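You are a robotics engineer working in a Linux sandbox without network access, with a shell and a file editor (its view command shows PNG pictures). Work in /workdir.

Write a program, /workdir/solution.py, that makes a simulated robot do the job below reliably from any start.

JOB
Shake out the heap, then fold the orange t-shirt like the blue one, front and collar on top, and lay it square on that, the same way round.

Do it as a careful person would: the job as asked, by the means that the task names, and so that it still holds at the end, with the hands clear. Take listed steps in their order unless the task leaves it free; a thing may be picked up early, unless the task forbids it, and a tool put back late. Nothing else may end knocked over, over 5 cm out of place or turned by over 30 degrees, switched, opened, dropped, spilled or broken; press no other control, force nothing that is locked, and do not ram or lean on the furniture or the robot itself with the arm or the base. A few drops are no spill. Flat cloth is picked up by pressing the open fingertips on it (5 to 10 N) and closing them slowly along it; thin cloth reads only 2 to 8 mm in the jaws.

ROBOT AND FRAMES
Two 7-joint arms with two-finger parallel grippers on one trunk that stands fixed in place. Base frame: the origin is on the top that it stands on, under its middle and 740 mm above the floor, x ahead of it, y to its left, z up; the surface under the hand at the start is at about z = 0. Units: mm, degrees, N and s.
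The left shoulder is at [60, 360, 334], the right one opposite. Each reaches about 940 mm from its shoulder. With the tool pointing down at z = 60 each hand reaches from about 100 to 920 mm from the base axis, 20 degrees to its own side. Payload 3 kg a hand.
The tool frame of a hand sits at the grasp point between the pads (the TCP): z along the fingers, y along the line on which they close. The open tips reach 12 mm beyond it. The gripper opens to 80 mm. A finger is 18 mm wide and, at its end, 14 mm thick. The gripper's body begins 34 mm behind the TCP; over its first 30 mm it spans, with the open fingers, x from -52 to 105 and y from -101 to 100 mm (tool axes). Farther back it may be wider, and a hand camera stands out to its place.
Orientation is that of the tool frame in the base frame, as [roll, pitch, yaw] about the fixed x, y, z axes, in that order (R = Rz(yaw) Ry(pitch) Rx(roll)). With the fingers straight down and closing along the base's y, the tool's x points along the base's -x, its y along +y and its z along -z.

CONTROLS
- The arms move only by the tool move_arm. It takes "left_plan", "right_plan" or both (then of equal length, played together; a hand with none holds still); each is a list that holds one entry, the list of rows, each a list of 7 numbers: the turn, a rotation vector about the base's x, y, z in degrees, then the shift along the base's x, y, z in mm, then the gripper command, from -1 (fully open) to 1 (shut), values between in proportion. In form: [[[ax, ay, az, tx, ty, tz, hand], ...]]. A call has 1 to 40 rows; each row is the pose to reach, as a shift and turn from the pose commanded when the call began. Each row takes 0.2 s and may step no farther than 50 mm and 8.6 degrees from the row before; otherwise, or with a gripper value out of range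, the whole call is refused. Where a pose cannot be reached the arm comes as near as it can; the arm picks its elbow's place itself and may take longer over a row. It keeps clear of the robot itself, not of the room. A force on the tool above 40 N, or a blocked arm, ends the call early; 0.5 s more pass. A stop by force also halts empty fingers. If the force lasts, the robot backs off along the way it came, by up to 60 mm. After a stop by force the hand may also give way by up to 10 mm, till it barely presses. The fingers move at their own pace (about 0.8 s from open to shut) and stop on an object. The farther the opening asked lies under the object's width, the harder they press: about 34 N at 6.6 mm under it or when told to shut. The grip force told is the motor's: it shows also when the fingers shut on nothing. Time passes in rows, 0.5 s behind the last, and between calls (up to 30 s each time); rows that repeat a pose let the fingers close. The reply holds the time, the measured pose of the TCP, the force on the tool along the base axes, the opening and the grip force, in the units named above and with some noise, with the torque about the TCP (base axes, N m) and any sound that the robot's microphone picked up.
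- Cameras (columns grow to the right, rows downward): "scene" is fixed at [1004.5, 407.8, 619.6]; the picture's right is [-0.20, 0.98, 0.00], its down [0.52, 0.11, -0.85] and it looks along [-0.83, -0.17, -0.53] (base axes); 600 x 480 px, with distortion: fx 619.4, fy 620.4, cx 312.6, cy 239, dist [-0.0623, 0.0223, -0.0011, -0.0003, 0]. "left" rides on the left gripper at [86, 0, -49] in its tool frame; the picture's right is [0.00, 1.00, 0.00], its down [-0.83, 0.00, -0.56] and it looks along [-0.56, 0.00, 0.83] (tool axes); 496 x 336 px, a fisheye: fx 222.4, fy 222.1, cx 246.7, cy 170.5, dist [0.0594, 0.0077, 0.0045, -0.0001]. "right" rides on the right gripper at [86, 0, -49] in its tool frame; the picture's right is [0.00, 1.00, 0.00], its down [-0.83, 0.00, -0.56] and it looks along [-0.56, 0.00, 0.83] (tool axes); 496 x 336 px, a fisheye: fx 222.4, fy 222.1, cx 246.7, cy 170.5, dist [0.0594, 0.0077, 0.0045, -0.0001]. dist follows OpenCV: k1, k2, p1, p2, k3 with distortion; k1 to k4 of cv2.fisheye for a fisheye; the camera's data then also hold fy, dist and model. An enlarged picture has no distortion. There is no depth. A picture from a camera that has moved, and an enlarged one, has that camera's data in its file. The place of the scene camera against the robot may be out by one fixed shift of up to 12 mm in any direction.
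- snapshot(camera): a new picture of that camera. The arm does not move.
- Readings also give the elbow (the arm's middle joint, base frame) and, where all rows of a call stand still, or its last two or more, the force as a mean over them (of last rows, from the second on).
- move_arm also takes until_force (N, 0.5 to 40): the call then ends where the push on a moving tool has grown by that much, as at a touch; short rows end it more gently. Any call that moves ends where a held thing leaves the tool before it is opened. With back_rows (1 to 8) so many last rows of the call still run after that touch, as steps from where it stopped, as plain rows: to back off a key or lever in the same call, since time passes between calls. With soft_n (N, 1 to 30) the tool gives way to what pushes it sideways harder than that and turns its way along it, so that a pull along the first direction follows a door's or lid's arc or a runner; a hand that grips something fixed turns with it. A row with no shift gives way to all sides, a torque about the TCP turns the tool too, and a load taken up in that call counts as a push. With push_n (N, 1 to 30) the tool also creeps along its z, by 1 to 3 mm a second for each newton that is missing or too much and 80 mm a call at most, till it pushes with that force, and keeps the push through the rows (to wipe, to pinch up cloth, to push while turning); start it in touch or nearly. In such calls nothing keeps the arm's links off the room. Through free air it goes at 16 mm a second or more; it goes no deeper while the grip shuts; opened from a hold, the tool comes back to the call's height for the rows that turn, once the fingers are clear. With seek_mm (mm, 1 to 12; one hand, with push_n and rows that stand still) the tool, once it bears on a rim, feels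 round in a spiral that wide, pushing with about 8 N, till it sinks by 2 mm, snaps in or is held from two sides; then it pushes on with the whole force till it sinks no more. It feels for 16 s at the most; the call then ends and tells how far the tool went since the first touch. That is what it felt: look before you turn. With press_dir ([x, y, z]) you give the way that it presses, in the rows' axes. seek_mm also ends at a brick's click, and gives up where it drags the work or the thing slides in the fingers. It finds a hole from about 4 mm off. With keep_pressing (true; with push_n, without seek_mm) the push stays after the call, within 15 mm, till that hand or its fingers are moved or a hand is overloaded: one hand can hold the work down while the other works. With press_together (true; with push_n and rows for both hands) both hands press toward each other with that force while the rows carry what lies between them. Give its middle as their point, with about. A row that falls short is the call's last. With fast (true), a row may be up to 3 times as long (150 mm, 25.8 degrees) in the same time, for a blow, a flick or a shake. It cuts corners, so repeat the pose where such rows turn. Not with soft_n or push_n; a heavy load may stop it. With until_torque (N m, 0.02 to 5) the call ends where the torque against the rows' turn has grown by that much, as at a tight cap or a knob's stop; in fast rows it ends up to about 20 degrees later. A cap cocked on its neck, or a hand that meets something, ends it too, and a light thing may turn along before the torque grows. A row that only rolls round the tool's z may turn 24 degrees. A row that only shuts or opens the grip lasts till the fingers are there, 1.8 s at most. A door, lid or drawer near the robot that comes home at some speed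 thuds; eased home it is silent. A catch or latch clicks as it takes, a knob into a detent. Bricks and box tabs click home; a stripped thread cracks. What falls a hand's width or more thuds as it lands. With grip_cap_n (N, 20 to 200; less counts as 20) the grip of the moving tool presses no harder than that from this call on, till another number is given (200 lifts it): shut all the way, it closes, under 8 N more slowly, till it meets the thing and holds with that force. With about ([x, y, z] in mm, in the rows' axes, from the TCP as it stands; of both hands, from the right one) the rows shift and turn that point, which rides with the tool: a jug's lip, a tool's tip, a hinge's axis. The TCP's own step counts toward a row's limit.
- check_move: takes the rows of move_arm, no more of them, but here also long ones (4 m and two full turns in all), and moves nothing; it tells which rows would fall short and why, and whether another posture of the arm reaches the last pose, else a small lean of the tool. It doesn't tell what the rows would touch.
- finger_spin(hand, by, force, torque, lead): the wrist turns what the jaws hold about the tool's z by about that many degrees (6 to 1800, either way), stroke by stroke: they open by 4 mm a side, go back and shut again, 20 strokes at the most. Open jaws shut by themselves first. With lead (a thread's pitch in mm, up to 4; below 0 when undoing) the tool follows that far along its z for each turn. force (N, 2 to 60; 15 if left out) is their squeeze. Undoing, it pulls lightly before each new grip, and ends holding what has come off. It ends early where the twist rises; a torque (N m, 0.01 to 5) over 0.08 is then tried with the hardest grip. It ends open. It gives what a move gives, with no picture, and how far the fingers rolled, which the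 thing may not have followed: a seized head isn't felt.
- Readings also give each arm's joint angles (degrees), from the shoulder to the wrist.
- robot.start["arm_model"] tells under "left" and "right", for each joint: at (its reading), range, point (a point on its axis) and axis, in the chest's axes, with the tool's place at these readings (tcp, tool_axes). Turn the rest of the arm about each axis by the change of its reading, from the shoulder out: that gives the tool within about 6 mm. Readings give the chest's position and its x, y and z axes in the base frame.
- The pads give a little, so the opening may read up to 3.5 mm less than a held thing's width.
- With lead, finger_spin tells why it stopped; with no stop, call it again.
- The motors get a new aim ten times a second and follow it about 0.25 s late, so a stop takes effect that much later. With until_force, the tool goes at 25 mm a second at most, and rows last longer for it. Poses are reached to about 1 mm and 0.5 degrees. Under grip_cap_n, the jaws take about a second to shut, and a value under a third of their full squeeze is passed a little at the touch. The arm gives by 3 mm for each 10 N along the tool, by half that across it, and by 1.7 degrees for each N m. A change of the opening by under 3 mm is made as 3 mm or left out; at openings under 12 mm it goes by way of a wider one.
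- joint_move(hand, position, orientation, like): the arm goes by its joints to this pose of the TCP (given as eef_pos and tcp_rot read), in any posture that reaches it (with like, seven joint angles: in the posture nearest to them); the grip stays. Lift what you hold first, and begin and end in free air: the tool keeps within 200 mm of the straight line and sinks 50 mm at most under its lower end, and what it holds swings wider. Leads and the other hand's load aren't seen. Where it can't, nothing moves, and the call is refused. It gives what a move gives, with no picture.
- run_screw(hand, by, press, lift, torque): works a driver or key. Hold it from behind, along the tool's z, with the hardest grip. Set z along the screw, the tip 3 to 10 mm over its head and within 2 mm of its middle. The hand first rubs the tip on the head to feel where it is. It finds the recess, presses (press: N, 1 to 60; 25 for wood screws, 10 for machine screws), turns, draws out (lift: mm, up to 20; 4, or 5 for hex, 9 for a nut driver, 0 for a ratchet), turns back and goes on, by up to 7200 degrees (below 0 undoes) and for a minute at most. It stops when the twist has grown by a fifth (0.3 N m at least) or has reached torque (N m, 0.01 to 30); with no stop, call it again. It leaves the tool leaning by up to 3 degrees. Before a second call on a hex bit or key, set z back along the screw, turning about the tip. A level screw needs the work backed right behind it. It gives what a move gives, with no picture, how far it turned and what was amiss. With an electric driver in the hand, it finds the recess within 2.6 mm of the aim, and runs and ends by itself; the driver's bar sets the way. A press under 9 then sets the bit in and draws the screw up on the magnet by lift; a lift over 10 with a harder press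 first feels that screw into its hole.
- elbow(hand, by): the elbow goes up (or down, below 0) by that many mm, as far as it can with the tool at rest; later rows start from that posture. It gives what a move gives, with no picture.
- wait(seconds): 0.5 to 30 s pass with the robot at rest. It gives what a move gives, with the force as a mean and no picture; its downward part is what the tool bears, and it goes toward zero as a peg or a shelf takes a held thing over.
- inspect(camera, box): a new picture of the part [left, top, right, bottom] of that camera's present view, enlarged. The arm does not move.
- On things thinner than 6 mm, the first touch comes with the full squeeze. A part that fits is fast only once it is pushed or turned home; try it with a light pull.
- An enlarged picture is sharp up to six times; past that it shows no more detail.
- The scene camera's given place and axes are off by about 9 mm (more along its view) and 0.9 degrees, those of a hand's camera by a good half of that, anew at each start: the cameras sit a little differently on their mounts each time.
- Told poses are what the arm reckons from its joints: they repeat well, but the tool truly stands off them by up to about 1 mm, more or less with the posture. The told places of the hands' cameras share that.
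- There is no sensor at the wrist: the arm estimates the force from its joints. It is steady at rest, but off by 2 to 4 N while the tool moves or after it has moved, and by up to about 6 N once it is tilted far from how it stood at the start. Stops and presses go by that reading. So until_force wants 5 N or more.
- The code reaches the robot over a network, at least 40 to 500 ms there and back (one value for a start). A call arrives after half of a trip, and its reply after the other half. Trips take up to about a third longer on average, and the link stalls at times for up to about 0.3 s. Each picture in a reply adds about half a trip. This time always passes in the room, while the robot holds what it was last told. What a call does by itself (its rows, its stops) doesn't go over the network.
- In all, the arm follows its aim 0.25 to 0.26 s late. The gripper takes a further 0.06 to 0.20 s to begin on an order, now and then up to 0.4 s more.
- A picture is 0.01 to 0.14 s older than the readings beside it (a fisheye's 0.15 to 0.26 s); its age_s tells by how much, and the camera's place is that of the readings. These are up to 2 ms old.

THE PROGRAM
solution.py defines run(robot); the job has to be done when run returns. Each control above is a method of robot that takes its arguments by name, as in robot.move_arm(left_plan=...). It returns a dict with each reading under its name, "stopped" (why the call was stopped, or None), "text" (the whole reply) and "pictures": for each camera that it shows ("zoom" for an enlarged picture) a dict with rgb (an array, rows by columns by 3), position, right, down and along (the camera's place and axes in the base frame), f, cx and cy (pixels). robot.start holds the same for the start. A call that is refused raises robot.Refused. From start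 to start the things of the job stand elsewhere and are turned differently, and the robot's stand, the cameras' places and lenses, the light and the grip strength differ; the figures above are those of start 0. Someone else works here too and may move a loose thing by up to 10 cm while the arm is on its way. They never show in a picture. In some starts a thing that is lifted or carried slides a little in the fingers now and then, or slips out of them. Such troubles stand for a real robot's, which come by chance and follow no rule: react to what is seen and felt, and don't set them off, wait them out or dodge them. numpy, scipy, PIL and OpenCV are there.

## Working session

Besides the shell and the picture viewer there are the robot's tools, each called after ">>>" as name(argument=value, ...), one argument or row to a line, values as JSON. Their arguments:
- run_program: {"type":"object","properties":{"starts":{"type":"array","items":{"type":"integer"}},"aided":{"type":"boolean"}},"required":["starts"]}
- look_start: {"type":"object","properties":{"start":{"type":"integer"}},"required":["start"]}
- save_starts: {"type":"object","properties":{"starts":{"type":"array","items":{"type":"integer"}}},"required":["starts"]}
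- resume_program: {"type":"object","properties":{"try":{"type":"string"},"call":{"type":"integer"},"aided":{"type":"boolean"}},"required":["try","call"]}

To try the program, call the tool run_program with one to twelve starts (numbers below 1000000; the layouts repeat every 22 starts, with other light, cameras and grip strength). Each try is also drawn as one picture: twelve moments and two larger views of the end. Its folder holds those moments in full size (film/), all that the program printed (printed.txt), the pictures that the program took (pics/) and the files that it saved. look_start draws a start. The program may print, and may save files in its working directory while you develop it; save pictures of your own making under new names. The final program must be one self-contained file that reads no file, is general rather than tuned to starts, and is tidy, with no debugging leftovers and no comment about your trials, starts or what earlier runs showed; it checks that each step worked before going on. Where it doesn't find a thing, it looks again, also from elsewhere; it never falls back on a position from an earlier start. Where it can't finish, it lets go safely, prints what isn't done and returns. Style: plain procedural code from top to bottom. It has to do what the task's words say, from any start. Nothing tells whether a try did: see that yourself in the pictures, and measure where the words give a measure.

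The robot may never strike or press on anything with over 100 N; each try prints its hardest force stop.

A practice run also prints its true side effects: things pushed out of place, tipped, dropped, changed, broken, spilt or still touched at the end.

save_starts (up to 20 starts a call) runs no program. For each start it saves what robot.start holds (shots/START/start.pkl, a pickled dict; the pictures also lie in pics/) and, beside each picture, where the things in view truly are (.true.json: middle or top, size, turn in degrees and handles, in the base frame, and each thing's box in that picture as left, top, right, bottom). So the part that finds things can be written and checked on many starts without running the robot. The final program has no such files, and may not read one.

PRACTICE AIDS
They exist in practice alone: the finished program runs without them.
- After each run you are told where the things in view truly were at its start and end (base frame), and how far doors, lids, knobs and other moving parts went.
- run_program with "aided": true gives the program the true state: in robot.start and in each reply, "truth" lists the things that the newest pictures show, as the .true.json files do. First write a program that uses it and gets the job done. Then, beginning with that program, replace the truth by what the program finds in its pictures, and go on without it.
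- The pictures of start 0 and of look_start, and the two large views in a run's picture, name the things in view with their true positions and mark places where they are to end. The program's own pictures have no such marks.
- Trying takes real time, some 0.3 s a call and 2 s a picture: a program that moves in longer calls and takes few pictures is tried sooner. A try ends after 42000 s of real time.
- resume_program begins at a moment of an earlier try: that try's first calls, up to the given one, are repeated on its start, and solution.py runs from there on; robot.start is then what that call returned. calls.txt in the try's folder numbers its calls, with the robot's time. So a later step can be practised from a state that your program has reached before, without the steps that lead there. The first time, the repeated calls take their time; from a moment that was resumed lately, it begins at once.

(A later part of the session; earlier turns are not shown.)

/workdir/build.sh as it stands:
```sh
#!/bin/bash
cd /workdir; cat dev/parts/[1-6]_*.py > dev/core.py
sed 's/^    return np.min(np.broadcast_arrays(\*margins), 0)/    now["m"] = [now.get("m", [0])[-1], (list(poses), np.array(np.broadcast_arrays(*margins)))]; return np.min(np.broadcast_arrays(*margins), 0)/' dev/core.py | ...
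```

```bash
cd /workdir && cat dev/parts/6_*.py dev/hooks.py dev/once.py dev/t7.py dev/t16.py
```

```text
# ---------------------------------------------------------------- folding

def widths(shirt, frame, places):
    """How far the cloth reaches to the left and to the right at these places of its length."""
    return np.array([[edge_along(shirt, frame, t, 1j * side) for t in places] for side in (1, -1)])


def top_of(shirt, lay):
    """The frame of a shirt that was laid by its hem, and whether it lies flat."""
    model = pattern(TOP + [-165 + 170j, -175 + 143j, -330 + 143j])
    model = part_of(model, (abs(model[0].imag) < 110) | (model[0].real < -180))
    _, frame = best_fit(shirt, model, lay[1] * heading(np.arange(-6, 7, 2)))
    shoulders = matched(shirt["edge"], model, frame)[model[0].real > -58].mean()
    return frame, shoulders > 0.55 and widths(shirt, frame, (-90, -120)).min() > 110


def pair(left, right, z=0):
    """Poses of the two shut hands at these places."""
    return holding(HANDS, (left + right) / 2, z, pair_angle(left - right), abs(left - right))


def turn_flap(choices, inward):
    """Pinches an edge and turns it inward like a page; takes the best of the choices (start, goal, cost)."""
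    sweep, ways = np.linspace(0, np.pi, 7)[1:], []
    for start, goal, cost in choices:
        p = start + (goal - start) * (1 - np.cos(sweep)) / 2
        z = np.interp(sweep, [0, np.pi], [height(start, 5) + 18, height(goal) + 30]) + min(0.55 * abs(goal - start), 60) * np.sin(sweep)
        for h in HANDS:
            for angle in pair_angle(inward * np.array([1j, -1j])):
                grips, way = holding([h], start, 0, angle), holding([h], p, z, angle)
                spare = min(pinch_room(grips, 28, inward), room(way).min(), 20)
                effort = cost + abs(angle - 90) / 50 + awkward(h, start) / 20 + abs(start - SHOULDER[h]) / 100
                ways.append((spare - 5 * over(-spare) - effort, spare, grips, way))
    _, spare, grips, way = max(ways, key=lambda c: c[0])
    if spare < -5:
        raise RuntimeError("the shirt's side is out of reach")
    pinch(grips, 28, inward)
    go(way)
    check_hold(grips)
    let_go(grips, inward, 30, 8, 15)


def fold_side(shirt, frame, side, places):
    """Takes what reaches out farthest at these places of the length, a sleeve at first, and folds it onto the back."""
    inward, choices = -1j * side * frame[1], []
    reaches = np.min([[edge_along(shirt, frame, t + off, 1j * side) for t in places] for off in (-8, 8)], 0)
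    for k in np.argsort(-reaches)[:5]:
        for short in (0, 18, 36) if reaches[k] > 180 else (0, -10):
            aside = reaches[k] - 32 - short
            start = place(frame, places[k] + 1j * side * aside)
            slope = 0.55 * height(place(frame, places[k])) * np.clip((reaches[k] - 165) / 30, 0, 1)
            far = max(2 * (aside + 6 - FOLD_LINE) + slope, aside + 42 - FOLD_LINE)
            choices.append((start, start + far * (inward + 0.04 * frame[1]), reaches.max() - reaches[k] + 0.5 * abs(short)))
    turn_flap(choices, inward)


def fold_corner(shirt, frame, side, hem):
    """Lays a corner of the hem onto the hem's middle."""
    corner = outermost(shirt, frame, hem + 40 + 130j * side, unit(-0.6 + 1j * side), 90)
    inside = just_inside(shirt, corner)[1]
    goal = place(frame, hem + 22 + 28j * side)
    turn_flap([(corner + 34 * inside + up * frame[1], goal + up * frame[1], up) for up in (0, 15, 30)], -1j * side * frame[1])


def near_end(shirt, frame, asides, inset):
    """Places in the frame, at these distances from its middle, so far inside the end that is toward the robot."""
    return np.array([1j * s - 100 + inset - edge_along(shirt, frame, 1j * s - 100, -1) for s in asides])


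def fold_hem(shirt, frame, hem):
    """Pinches the hem's ends, with the flaps that lie on them, and lays it up to the collar."""
    sweep, choices = np.linspace(0, np.pi, 7)[1:], []
    for inset in (30, 45, 60, 75):
        left, right = widths(shirt, frame, hem + inset + np.array([-10, 0, 10])).mean(1)
        for shift in (0, -6, 6):
            span = max((left + right) - 34, 2 * GRIP_ASIDE)
            ends = hem + inset + 1j * ((left - right) / 2 + shift + np.array([0.5, -0.5]) * span)
            start, goal = ends.mean(), -2 * HALF - hem - inset + 28 + 1j * shift
            p = place(frame, start + (goal - start) * (1 - np.cos(sweep)) / 2)
            z = np.interp(sweep, [0, np.pi], [18, 38 + height(p[-1])]) + 0.39 * abs(goal - start) * np.sin(sweep)
            grips, ways = pair(*place(frame, ends)), holding(HANDS, p, z, pair_angle(1j * frame[1]), span + 2)
            spare = min(pinch_room(grips, 28, frame[1]), room(ways).min(), 4)
            choices.append((5 * spare - inset - 2 * abs(shift), spare, grips, ways))
    _, spare, grips, ways = max(choices, key=lambda c: c[0])
    if spare < -8:
        raise RuntimeError("the hem is out of reach")
    pinch(grips, 28, frame[1])
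    go(ways)
    check_hold(HANDS)
    let_go(HANDS, frame[1], 28)
    scene["shirt"] = place(frame, -100)


def lay_way(frame, base, hang):
    """The two hands' way that lays what hangs so far below them into this frame, collar first."""
    origin, direction = np.asarray(frame[0])[..., None], np.asarray(frame[1])[..., None]
    sweep = np.radians([90, 90, 65, 40, 15, 0])
    along = 84 - hang * np.cos(sweep) + 55 * np.sin(sweep)
    z = base + hang * np.sin(sweep) + [85, 15, 15, 15, 15, 27]
    return holding(HANDS, origin + direction * along, z, pair_angle(direction / 1j), 2 * GRIP_ASIDE + 2, 15)


def free_spot(hang):
    """A frame on the bare table where the folded shirt can be laid and be fetched by one hand."""
    spot, direction, _ = spots(np.arange(200, 601, 20), np.arange(-400, 401, 20), 180 + np.arange(-45, 46, 15))
    carrier = min(HANDS, key=lambda h: abs(scene["pile"][0] - SHOULDER[h]))
    frame = (spot, direction)
    cost = crowding(frame, [130 + 110j, -130 + 110j]) + 2 * awkward(carrier, place(frame, -60))
    cost += sum(pair_cost((spot, -direction), t + 72j) for t in (100, -130)) + abs(direction - scene["pile"][1]) * 20
    k = cheapest(cost, lambda k: room(lay_way((spot[k], direction[k]), 0, hang)).min(-1))
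    return spot[k], direction[k]


def turn_over(shirt, frame):
    """Lifts the folded shirt by its fold and lays it front up on the pile, or beside it if both hands cannot get there."""
    middle = -np.diff(widths(shirt, frame, (40 - HALF, 55 - HALF)).mean(1))[0] / 2
    ends = near_end(shirt, frame, middle + np.array([GRIP_ASIDE, -GRIP_ASIDE]), 40)
    grips, hang = pair(*place(frame, ends)), -ends.real.mean()
    spot = None if room(lay_way(scene["pile"], scene["pile_top"], hang)).min() > 0 else free_spot(hang)
    base = 0 if spot else scene["pile_top"]
    pinch(grips, 30, frame[1], 2)
    scene["lay"] = None, None
    lift({h: way[0] for h, way in lay_way(spot or scene["pile"], base, hang).items()}, 45)
    follow_pile([corrected(p) for p in snap(HANDS)])
    target = spot or scene["pile"]
    scene["shirt"] = target[0]
    go(lay_way(target, base, hang))
    check_hold(HANDS)
    let_go(HANDS, -target[1], 30, 30)
    scene["lay"] = "folded", None


def squared(shirt, frame):
    """The frame, set anew on the top and the middle of a shirt whose sides are folded in."""
    top = np.mean([edge_along(shirt, frame, aside - 100, 1) for aside in (40j, -40j)]) - 100
    left, right = np.median(widths(shirt, frame, np.arange(-50, -171, -15)), 1)
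    return place(frame, top + 0.5j * (left - right)), frame[1]


def fold(shirt, frame):
    """Does the next fold of the shirt that lies face down in this frame. False if it no longer lends itself to that."""
    end = np.median(near_end(shirt, frame, (-35, 0, 35), 0).real)
    places = np.arange(-50, max(end + 25, -200), -10)
    reaches = widths(shirt, frame, places)
    scene["folds"] += 1
    if len(places) < 9 or np.median(reaches, 1).min() < 55 or scene["folds"] > 7:
        return False
    wide = [side for side, reach in zip((1, -1), reaches) if reach.max() > 102]
    flared = [side for side, reach in zip((1, -1), widths(shirt, frame, end + np.arange(15, 90, 10))) if reach.max() > 83]
    if wide:
        for side in wide:
            fold_side(shirt, frame, side, places)
    elif end > -260:
        turn_over(shirt, frame)
    elif flared and (scene["corners"] == 0 or widths(shirt, frame, [end + 30]).sum() > 185):
        scene["corners"] += 1
        for side in flared:
            fold_corner(shirt, frame, side, end)
    else:
        frame = squared(shirt, frame)
        scene["lay"] = "face down", frame
        fold_hem(shirt, frame, np.median(near_end(shirt, frame, (-55, -40, 40, 55), 0).real))
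    return True


def folded_frame(shirt):
    """The frame of the shirt if it lies neatly folded, front up, else None."""
    if not face_up(shirt, shirt["middle"]) or not 0.7 < area(shirt["mask"]) / 32000 < 1.4:
        return None
    points, normals = shirt["edge"]
    turn = heading(cv2.minAreaRect(np.c_[points.real, points.imag].astype("f4"))[2]) * 1j ** np.arange(4)
    direction = turn[np.argmax(((shirt["middle"] - shirt["print"].mean()) / turn).real)]
    q = points / direction
    low, high = (np.percentile(q.real, k) + 1j * np.percentile(q.imag, k) for k in (2, 98))
    frame, size = ((low + high) / 2 * direction, direction), high - low
    filled = area(shirt["mask"]) / (size.real * size.imag)
    jutting = max((points / d).real.max() - np.median((points / d).real[(normals / d).real > 0.7]) for d in turn)
    print_at = local(frame, shirt["print"].mean())
    sized = abs(size.real - 198) < 20 and abs(size.imag - 181) < 20
    return frame if sized and filled > 0.85 and jutting < 16 and abs(print_at.imag) < 22 else None


def off_target(frame):
    """How far the folded shirt's corners are from where they belong."""
    corners = np.array([95 + 84j, 95 - 84j, -95 + 84j, -95 - 84j])
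    miss = local(scene["pile"], place(frame, corners)) - corners
    return max(abs(miss.real).max(), abs(miss.imag).max())


def carry(shirt, frame):
    """Takes the folded shirt by the middle of its fold and lays it on the pile, collar end first.

    It keeps its shape as long as it is kept taut, so it is lifted straight up and laid along an arc.
    """
    back = 46 - edge_along(shirt, frame, 0, -1)
    hang = edge_along(shirt, frame, 0, 1) - back
    start, pile, sweep = place(frame, back), scene["pile"], np.radians([90, 90, 65, 40, 15, 0])
    p = np.r_[place(frame, back + np.array([-15, -20, 0, 40])), place(pile, back + hang * (1 - np.cos(sweep)) + 15 * np.sin(sweep))]
    z = np.r_[height(start) + np.array([70, 140, 200, 250]), scene["pile_top"] + hang * np.sin(sweep) + [75, 15, 15, 15, 15, 27]]
    choices = []
    for h in HANDS:
        for first in pair_angle(frame[1] * np.array([1j, -1j])):
            for full_turn in (-360, 0, 360):
                turn = np.angle(pile[1] / frame[1], deg=True) + full_turn
                grips = holding([h], start, 0, first)
                way = holding([h], p, z, first + turn * (np.arange(len(p)) > 3))
                spare = min(pinch_room(grips, 44, frame[1]), room(way).min(), 30)
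                choices.append((spare - abs(turn) / 50, grips, way))
    spare, grips, way = max(choices, key=lambda c: c[0])
    if spare < -8:
        raise RuntimeError("the pile is out of reach")
    pinch(grips, 44, frame[1], 4)
    scene["lay"] = None, None
    go({h: w[:5] for h, w in way.items()}, 36)
    check_hold(grips)
    follow_pile([corrected(p) for p in snap(grips)])
    moved = pose(scene["pile"][0] - pile[0], 0, 0)
    go({h: w[4:] + moved for h, w in way.items()})
    check_hold(grips)
    let_go(grips, -pile[1], 44, 30)
    scene.update(shirt=scene["pile"][0], lay=("carried", None))


# ---------------------------------------------------------------- the job

def advance():
    """Does the next step: with the shirt in a hand, or else after a look at it. True once it lies folded on the pile."""
    if shut_hands():
        return pass_on(shut_hands()[0])
    shirt = look() if scene["shirt"] is not None else None
    if shirt is None:
        scene["shirt"] = survey(now["dice"].uniform(-12, 12) if "camera_error" in scene else 0)
        return False
    how, frame = scene["lay"] if scene["hitches"] < 3 else (None, None)
    if how == "by two tips" and (grips := flat_hem(shirt, frame)):
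        return lay_by_hem(*grips)
    if how == "by the hem":
        frame, lies_flat = top_of(shirt, frame)
        if face_up(shirt, place(frame, -145)) or not lies_flat:
            return take_sleeve(shirt, frame, face_up(shirt, place(frame, -145)))
        how = "face down"
        scene.update(lay=(how, frame), folds=0, corners=0)
    if how == "face down" and fold(shirt, frame):
        return False
    if how in ("folded", "carried") and (frame := folded_frame(shirt)):
        if off_target(frame) < 20:
            return True
        if how == "folded":
            return carry(shirt, frame)
    take_tip(shirt, abs(shirt["edge"][0] - shirt["middle"]))


def run(robot):
    scene.clear()
    scene.update(shirt=None, lay=(None, None), hitches=0)
    now.clear()
    now.update(robot=robot, reply=robot.start, dice=np.random.default_rng(0))
    take_bearings(HANDS)
    for _ in range(ROUNDS):
        try:
            if advance():
                print("The orange t-shirt lies folded on the blue one.")
                return
            scene["hitches"] = 0
        except (RuntimeError, robot.Refused) as hitch:
            print("step broken off:", hitch)
            scene["hitches"] += 1
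            recover(scene["hitches"] < 2)
            if scene["hitches"] > 7:
                break
    recover(False)
    print("Not done: the orange t-shirt does not lie neatly folded on the blue one.")


# ======== dev hooks
import os, time, pickle, traceback
_T0 = time.time(); _N = [0]
_MOCK = os.environ.get("MOCKDIR")
LIMIT = float(os.environ.get("LIMIT", 420))
def say(*a):
    with open("log.txt", "a") as f: f.write(" ".join(map(str, a)) + "\n")
print = say
def _c(p): return f"({p.real:.0f},{p.imag:.0f})"
def _f(fr): return _c(fr[0]) + f"@{np.angle(fr[1], deg=True):.0f}"
def _t(): return f"t={now['reply']['time']:.0f} c={_V.get('calls')}"
def _wrap(name, after=None, before=None):
    f = globals()[name]
    def g(*a, **k):
        if before: before(*a, **k)
        r = f(*a, **k)
        if after: after(r, *a, **k)
        return r
    globals()[name] = g
_V = {"tag": "start"}
def _tag(t): return lambda *a, **k: _V.update(tag=t)
def _save():
    if "im" in _V: cv2.imwrite(_V["name"], _V["im"][::-1, ::-1, ::-1])
def _px(p): q = (np.asarray(p) - _V["o"]) / 1.5; return np.stack([q.imag, q.real], -1).round().astype("i4")
def _dots(P, c):
    for q in _px(P): cv2.circle(_V["im"], tuple(map(int, q)), 0, c)
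def _truth(key):
    return [t for t in _V.get("truth") or [] if key in t["name"]]
def _after_follow(r, pics):
    _V["pic"] = pics[0]
    if len(pics) > 1: say("   hang", _true_in((np.mean([flat(now[h]) for h in HANDS]), 1j * unit(flat(now["left"]) - flat(now["right"])))))
    if abs(_V.get("pile", 0) - scene["pile"][0]) > 4: say("   pile", _f(scene["pile"]), [(t["centre"], t.get("yaw")) for t in _truth("blue") + _truth("yellow")]); _V["pile"] = scene["pile"][0]
_wrap("follow_pile", _after_follow)
def _marks(sh):
    if sh: _dots(sh["edge"][0], (0, 255, 0))
    _dots(even_outline(place(scene["pile"], mirrored(FOLDED)))[0][::2], (255, 255, 255))
    if "last" in _V: _dots(place(_V["last"], np.r_[np.arange(-60, 61, 6) * 1j, -np.arange(0, 90, 6)]), (120, 120, 255))
    for t in _truth("orange"):
        if "own_corners" in t:
            for k, q in enumerate(_px(flat(np.array(t["own_corners"] + [t["neck"]])))): cv2.putText(_V["im"], "o", (int(q[0]) - 4, int(q[1]) + 3), 0, 0.45, [(255, 0, 255), (255, 0, 255), (0, 0, 0), (0, 0, 0), (255, 255, 255)][k], 1)
    _save()
    if abs(_V.get("blue", 0) - (b := sum(flat(np.array(t["centre"])) for t in _truth("blue")))) > 3 and b: _V["blue"] = b; say("   blue at", _c(b), [t.get("yaw") for t in _truth("blue")])
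def _after_look(sh, p, z=0):
    _N[0] += 1
    c = sh["middle"] if sh else p
    _V["o"] = c - 300 - 300j; g = _V["o"] + 1.5 * (np.arange(400)[:, None] + 1j * np.arange(400))
    _V["im"] = np.clip(np.exp(np.nan_to_num(from_above(_V["pic"], height(g) + 4, g))) * 1.4, 0, 255).astype("u1")
    _V["name"] = f"v_{_N[0]:02d}.png"
    pickle.dump({"pic": _V["pic"], "scene": dict(scene), "truth": _V.get("truth"), "last": _V.get("last"), "call0": _V.get("call0", 0), "now": {h: now[h] for h in HANDS}}, open(f"s_{_N[0]:02d}.pkl", "wb"))
    _marks(sh)
    say(f"L{_N[0]} {_t()} real={time.time()-_T0:.0f} step={_V['tag']}", sh and f"mid {_c(sh['middle'])} area {area(sh['mask'])/1000:.0f} print {len(sh['print'])*CELL**2:.0f} whole {sh['whole']} held {shut_hands()}")
_wrap("glance", _after_look)
def _after_fit(r, sh, model, dirs):
    if r[0] > 0.62: _dots(place(r[1], model[0]), (80, 200, 255)); _save()
    say(f"   fit {len(model[0])} {r[0]:.2f} {_f(r[1])}")
_wrap("best_fit", _after_fit)
_wrap("top_of", lambda r, sh, lay: say("   top", _f((local(lay, r[0][0]), r[0][1] / lay[1])), r[1], widths(sh, r[0], (-60, -90, -120)).astype(int).tolist()))
def _before_pinch(grips, opening, inward=0, least=0):
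    if "im" in _V:
        for h, g in grips.items():
            d = 1j * heading(g[3]) * opening / 2; m = flat(g) - inward * opening / 2
            cv2.line(_V["im"], *[tuple(map(int, q)) for q in _px([m - d, m + d])], (255, 255, 0) if h == "left" else (0, 255, 255), 2)
        _save()
    _V["tries"] = []
def _hands(hs): return " ".join(f"{h[0]}{now[h][:6].round().astype(int).tolist()} op {now['reply'][h+'_opening']}" for h in hs)
_wrap("pinch", lambda r, grips, *a, **k: say("   pinch", _t(), _hands(grips), *_V["tries"]), _before_pinch)
def _after_go(r, ways, speed=45, may_stop=False, **k):
    R = now["reply"]
    if may_stop:
        h = list(ways)[0]; _V["tries"].append(f"[z{R[h+'_eef_pos'][2]} F{R[h+'_wrist_force'][2]:.0f}{' STOP' if R['stopped'] else ''}" if k else f"{R[h+'_opening']}{' STOP' if R['stopped'] else ''}]")
    for h in ways:
        if not _MOCK:
            e = np.linalg.norm(arm_balls(h, now[h])[0][len(HAND_BALLS)] - R[h + "_elbow"])
            if e > 130 and abs(e - _V.get("e", 0)) > 30: _V["e"] = e; say("   elbow off", h, round(e), now[h].round().tolist(), R[h + "_joint angles"])
            q5 = R[h + "_joint angles"][4]
            if abs(q5) > 50 and abs(q5 - _V.get("q5" + h, 0)) > 25: _V["q5" + h] = q5; say("   wrist off", h, now[h].round().tolist(), R[h + "_joint angles"])
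_wrap("go", _after_go)
def _after_lay(r, hands, frame, laid, cost, drop, span=0, halt=999):
    _V["last"] = r[0]; _V["tag"] = "hem" if halt < 999 else "line" if len(hands) == 1 else "tips"
    say("   laid", _V["tag"], _f(r[0]), r[1], f"span {span:.0f} off pile {off_pile(r[0][0]):.0f}", _t(), _hands(hands))
def _after_tips(r, *a):
    lay, sh = r
    _N[0] += 1
    _V["o"] = place(lay, -70) - 300 - 300j; g = _V["o"] + 1.5 * (np.arange(400)[:, None] + 1j * np.arange(400))
    a, b = (from_above(corrected(p), height(g) + 4, g) for p in _V["snap"])
    _V["im"] = np.clip(np.exp(np.nan_to_num(np.where(local(lay, g)[..., None].imag > 0, a, b))) * 1.4, 0, 255).astype("u1")
    _V["name"] = f"v_{_N[0]:02d}.png"
    pickle.dump({"pics": _V["snap"], "scene": dict(scene), "frame": lay, "truth": _V.get("truth"), "now": {h: now[h] for h in HANDS}}, open(f"m_{_N[0]:02d}.pkl", "wb"))
    _marks(sh)
    say(f"L{_N[0]} {_t()} real={time.time()-_T0:.0f} step=held", sh and f"area {area(sh['mask'])/1000:.0f} print {len(sh['print'])*CELL**2:.0f}", _true_in(lay))
_wrap("snap", lambda r, hs: _V.update(snap=r))
_wrap("flat_hem", lambda r, *a: r and say("   flat hem")); _wrap("take_sleeve", None, lambda sh, fr, c: say("   sleeve, crosswise", c))
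_wrap("shake_and_lay", _after_lay)
_wrap("fold_side", None, _tag("sleeve")); _wrap("fold_corner", None, _tag("corner")); _wrap("fold_hem", None, _tag("half")); _wrap("turn_over", None, _tag("folded")); _wrap("carry", None, _tag("carried"))
def _shot(tag):
    if _MOCK or not _V.get("film"): return
    p = np.mean([now[h][:3] for h in shut_hands()], 0) - [0, 0, 120] if shut_hands() else in_space(scene["shirt"], 40)
    c = _V["scenecam"]; x, y, d = (p - c["position"]) @ camera_axes(c); r = min(c["f"] * (200 if shut_hands() else 160) / abs(d), 299)
    u, v = np.clip(c["cx"] + c["f"] * x / d, r, 600 - r), np.clip(c["cy"] + c["f"] * y / d, min(r, 240), 480 - min(r, 240))
    try: z = now["robot"].inspect(camera="scene", box=[max(0, int(u - r)), max(0, int(v - r)), min(600, int(u + r)), min(480, int(v + r))])["pictures"]["zoom"]["rgb"]
    except now["robot"].Refused: return
    _V["k"] = _V.get("k", 0) + 1; cv2.imwrite(f"x_{_V['k']:02d}{tag}.png", z[..., ::-1])
_wrap("lift", lambda *a: _V["tag"] == "folded" and _shot("hang"))
_wrap("turn_over", lambda *a: _shot("done")); _wrap("carry", lambda *a: _shot("done"))
_wrap("let_go", None, lambda hs, *a, **k: say("   release", _t(), _hands(hs)))
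_wrap("recover", None, lambda k: say("   recover", _t(), _hands(HANDS), _V.get("tries", "")) or _V.update(tag=_V["tag"].rstrip("X") + "X"))
_wrap("survey", lambda r, *a: say("survey", _t(), r, "pile" in scene and (_f(scene["pile"]), round(scene["pile_top"]), scene["table"][1].round().tolist(), scene["camera_error"].round(1).tolist())))
def _true_in(fr):
    return [np.round(np.c_[local(fr, flat(P)).real, local(fr, flat(P)).imag, P[:, 2]]).astype(int).tolist() for P in [np.array(t["own_corners"] + [t["neck"], t["centre"]]) for t in _truth("orange") if "own_corners" in t]]
def _shape_in(fr):
    return [(np.round(np.c_[local(fr, flat(P)).real, local(fr, flat(P)).imag, P[:, 2]]).astype(int).tolist(), t["top_z"], t["lies_open"]) for t in _truth("orange") for P in [np.array(t["corners"])]]
_wrap("fold", None, lambda sh, fr: say("   widths", widths(sh, fr, range(-60, -361, -30)).astype(int).tolist(), _true_in(fr)))
def _packet(sh):
    points, normals = sh["edge"]
    turn = heading(cv2.minAreaRect(np.c_[points.real, points.imag].astype("f4"))[2]) * 1j ** np.arange(4)
    direction = turn[np.argmax(((sh["middle"] - (sh["print"].mean() if len(sh["print"]) else 0)) / turn).real)]
    q = points / direction
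    low, high = (np.percentile(q.real, k) + 1j * np.percentile(q.imag, k) for k in (2, 98))
    jut = [round((points / d).real.max() - np.median((points / d).real[(normals / d).real > 0.7])) for d in direction * 1j ** np.arange(4)]
    return ((low + high) / 2 * direction, direction), high - low, jut
def _after_folded(r, sh):
    fr, size, jut = _packet(sh); far = abs(fr[0] - scene["pile"][0]) > 100
    say("   folded", "OK" if r else "NO", "size", _c(size), "fill", round(area(sh["mask"]) / (size.real * size.imag), 2), "jut", jut, "at", _f((local(scene["pile"], fr[0]), fr[1] / scene["pile"][1])), round(off_target(fr)))
    say("   true", _true_in(fr if far else scene["pile"]), _shape_in(fr if far else scene["pile"]), [(t["centre"], t.get("yaw")) for t in _truth("blue")], _f(scene["pile"]))
    if not _MOCK:
        z = now["robot"].inspect(camera=_V["pic"]["hand"], box=[178, 60, 318, 200])["pictures"]["zoom"]["rgb"]
        cv2.imwrite(f"z_{_N[0]:02d}.png", z[..., ::-1])
_wrap("folded_frame", _after_folded)
def _before_adv():
    if now["reply"]["time"] - now["robot"].start["time"] > LIMIT + 140 * (scene["lay"][0] in ("by the hem", "face down", "folded", "carried")): raise SystemExit
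_wrap("advance", None, _before_adv)
_run = run
class _Spy:
    def __init__(s, r): s.r = r; s.start = r.start; s.Refused = r.Refused; _V["calls"] = 0
    def __getattr__(s, name):
        def f(**k):
            try: out = getattr(s.r, name)(**k)
            except s.Refused as e: say("   REFUSED", name, str(e)[:160], k.get("position", "")); raise
            _V["calls"] += 1
            if "short" in out.get("text", ""): say("   TEXT", out["text"][max(0, out["text"].index("short") - 60):][:260].replace("\n", " "))
            if name == "snapshot": _V["truth"] = out.get("truth")
            return out
        return f
def run(robot):
    if "scene" in robot.start.get("pictures", {}): _V["scenecam"] = robot.start["pictures"]["scene"]; _V["film"] = True
    try: _run(_Spy(robot))
    except SystemExit: say("time limit")
    except Exception: say(traceback.format_exc()[-900:])
    say("end", _t(), f"real={time.time()-_T0:.0f}")
_go = go
def go(*a, **k):
    try: return _go(*a, **k)
    except RuntimeError as e:
        if "no room" in str(e):
            hs, m = now["m"][0]; i, j = np.unravel_index(m.argmin(), m.shape)
            say("   NOROOM", (["arms"] + [h + x for h in hs for x in ("near", "far", "twist", "wristpole", "trunk", "pile")])[i], round(m.min()), f"row {j}/{m.shape[1]}", [f.name for f in traceback.extract_stack() if f.name not in ("g", "go")][-3:])
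        raise
_wrap("lay_by_tips", _after_tips)
# practice only: stop after so many folds; carry even a packet that the check rejects
FOLDS_WANTED = 1
_wrap("turn_over", lambda *a: _V.update(folds=_V.get("folds", 0) + 1))
def _enough(*a):
    if _V.get("folds", 0) >= FOLDS_WANTED: raise SystemExit
_wrap("take_tip", None, _enough)
_strict = folded_frame
def folded_frame(sh):
    r = _strict(sh); fr = _packet(sh)[0]
    if _V["tag"] == "carried" and not (r and off_target(r) < 20): raise SystemExit
    return r or (fr if abs(fr[0] - scene["pile"][0]) > 100 else None)
# hem-lay choice per layout
import pickle,sys,numpy as np,time
G={}; exec(open('/workdir/dev/core.py').read(),G); globals().update(G)
SC=pickle.load(open('/workdir/dev/scenes_all.pkl','rb'))
now.update({h:PARK[h].copy() for h in HANDS})
for n in ('lift','go','check_hold','travel'): G[n]=lambda *a,**k: None
K=[]; ch=G['cheapest']
G['cheapest']=lambda c,m: K.append(ch(c,m)) or K[-1]
for L in sorted(SC):
  scene.update({k:v for k,v in SC[L].items()})
  for pc in map(float,sys.argv[1:]):
    G['PILE_COST']=pc; t=time.time()
    frame,laid,cost,drop=hem_lays()
    try: fr,l=shake_and_lay(HANDS,frame,laid,cost,drop,HEM_SPAN,220); k=K[-1]
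    except RuntimeError as e: print(L,e); continue
    print(L,'pile',np.round(scene['pile'][0]),'neck',np.round(fr[0]),round(np.angle(fr[1],deg=True)),'laid',laid[k],'end',np.round(place(fr,-laid[k])),'cost',round(cost[k]),'rank',(cost<cost[k]).sum(),'ON' if drop[k]>HEM_DROP else '','off',off_pile(place(fr,np.array([0,-128+62j,-128-62j,-78+125j,-78-125j]))).round(),f'{time.time()-t:.1f}s')
exec(open('/workdir/dev/st.py').read())
now.update({h:PARK[h].copy() for h in HANDS})
scene.update(pile=(900+0j,1),pile_top=41)
print('hem pinch room, rows x of hem end, cols y')
ys=np.arange(0,151,30)
for span in (124,136):
  for a in (0,-20,20):
    print('span',span,'angle',a)
    for x in (110,125,140,155,170,200):
        d=heading(a); r=[]
        for y in ys:
            g=holding(HANDS,x+1j*y+30*d,0,pair_angle(1j*d),span); v=pinch_room(g,28,d); r.append(f'{v:4.0f} {why()[:9]:9s}')
        print('  ',x,*r)
print('corner pinch (left corner), best hand')
for x in (110,125,140,155,170,200):
    r=[]
    for y in (-90,-60,-30,0,30,60,90):
        st=x+24+1j*(y+120); goal=x+20+1j*(y+15); best=(-999,)
        sweep=np.linspace(0,np.pi,7)[1:]; p=st+(goal-st)*(1-np.cos(sweep))/2; z=np.interp(sweep,[0,np.pi],[18,30])+58*np.sin(sweep)
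        for h in HANDS:
            for ang in pair_angle(-1j*np.array([1j,-1j])):
                best=max(best,(min(pinch_room(holding([h],st,0,ang),28,-1j),room(holding([h],p,z,ang)).min()),h[0],int(ang)))
        r.append(f'{best[0]:4.0f}{best[1]}{best[2]:<4d}')
    print('  ',x,*r)
for T,s,n,st,rest in looks(['052'],('hem',)):
    d=load(T,s,n)
    if d['P'] is not None: print(s,n,np.round(local(d['last'],d['P'][[0,1,4]])),'hem x',np.round(d['P'][:2].real), 'end',-100-edge_along(d['shirt'],d['last'],-100,-1))
```

```bash
cd /workdir && cat dev/st.py && ./build.sh && time python3 dev/t7.py 70
```

```text
# helpers to replay perception on saved looks
import pickle,sys,glob,re,numpy as np,cv2
src=open('/workdir/dev/core.py').read().replace("    return np.min(np.broadcast_arrays(*margins), 0)","    now['m']=(list(poses),np.array(np.broadcast_arrays(*margins))); return np.min(np.broadcast_arrays(*margins), 0)")
exec(src)
def why(j=None):
    hs,m=now['m']; m=m.reshape(len(m),-1) if j is None else m[:,j].reshape(len(m),-1); i,k=np.unravel_index(m.argmin(),m.shape)
    return (["arms"]+[h+x for h in hs for x in ("near","far","twist","wristpole","trunk","pile")])[i]+f"@{k} {m.min():.0f}"
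def load(T,s,n):
    d=pickle.load(open(f'/workdir/runs/{T}_start{s}/s_{n:02d}.pkl','rb')); scene.clear(); scene.update(d['scene']); d['pic'].setdefault('shut',False); now.update(d.get('now') or {h:PARK[h] for h in HANDS})
    d['shirt']=find_shirt(from_above(d['pic'],height(GRID)+4))
    t=[t for t in d['truth'] or [] if 'orange' in t['name'] and 'own_corners' in t]
    d['P']=flat(np.array(t[0]['own_corners']+[t[0]['neck']])) if t else None
    return d
def looks(Ts,steps):
    for T in Ts:
        for f in sorted(glob.glob(f'/workdir/runs/{T}_start*/log.txt')):
            s=f.split('start')[-1].split('/')[0]
            for m in re.finditer(r'^L(\d+) .*step=(\w+)(.*)',open(f).read(),re.M):
                if m[2] in steps: yield T,s,int(m[1]),m[2],m[3]
1338 dev/core.py
0 pile (534-1j) neck (636-65j) -30 laid 400 end (290+135j) cost 92 rank 0 ON off [ 38. -37. -28.  34.  34.] 0.3s
1 pile (186-559j) neck (485-3j) 30 laid 295 end (230-150j) cost 138 rank 5  off [547. 457. 404. 529. 423.] 0.2s
2 pile (313-495j) neck (676-46j) 15 laid 400 end (290-150j) cost 14 rank 0  off [487. 398. 345. 471. 363.] 0.2s
3 pile (393+16j) neck (449-144j) -45 laid 310 end (230+75j) cost 232 rank 4 ON off [ 64. -61.  43.   6. 117.] 0.2s
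4 pile (626+109j) neck (510-15j) 0 laid 385 end (125-15j) cost 74 rank 6  off [ 75. 146. 213.  92. 215.] 0.2s
5 pile (513-10j) neck (510+0j) 0 laid 400 end (110+0j) cost 137 rank 0 ON off [-71.  53.  41.  76.  41.] 0.2s
6 pile (512-5j) neck (621-65j) -30 laid 400 end (275+135j) cost 87 rank 0 ON off [ 44. -29. -35.  41.  27.] 0.2s
7 pile (431+0j) neck (528+178j) 45 laid 400 end (245-105j) cost 97 rank 0 ON off [105.  43. -28. 110.  32.] 0.2s
8 pile (543+169j) neck (435+0j) 0 laid 325 end (110+0j) cost 142 rank 10  off [105. 154. 234.  90. 251.] 0.2s
9 pile (420+41j) neck (498+223j) 45 laid 400 end (215-60j) cost 109 rank 0 ON off [ 74.  65. -41. 142.  23.] 0.2s
10 pile (581+296j) neck (675-45j) 0 laid 400 end (275-45j) cost 4 rank 0  off [240. 187. 311. 120. 369.] 0.3s
11 pile (602+98j) neck (600+108j) 23 laid 400 end (230-45j) cost 88 rank 1 ON off [-72.  39.  42.  74.  35.] 0.2s
12 pile (415+56j) neck (498+223j) 45 laid 400 end (215-60j) cost 161 rank 1 ON off [ 92.  36. -46.  94.   4.] 0.2s
14 pile (488-22j) neck (600-78j) -23 laid 400 end (230+75j) cost 91 rank 0 ON off [ 39. -43. -27.  30.  40.] 0.2s
15 pile (463+74j) neck (561+31j) -23 laid 310 end (275+150j) cost 178 rank 0 ON off [ 18. -34. -28.  32.  28.] 0.2s
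17 pile (365-537j) neck (600-138j) -23 laid 400 end (230+15j) cost 16 rank 0  off [364. 372. 267. 446. 218.] 0.2s
19 pile (525-6j) neck (525-15j) 0 laid 400 end (125-15j) cost 129 rank 0 ON off [-75.  48.  43.  56.  58.] 0.2s
real	0m4.078s
user	0m3.740s
sys	0m0.521s
```

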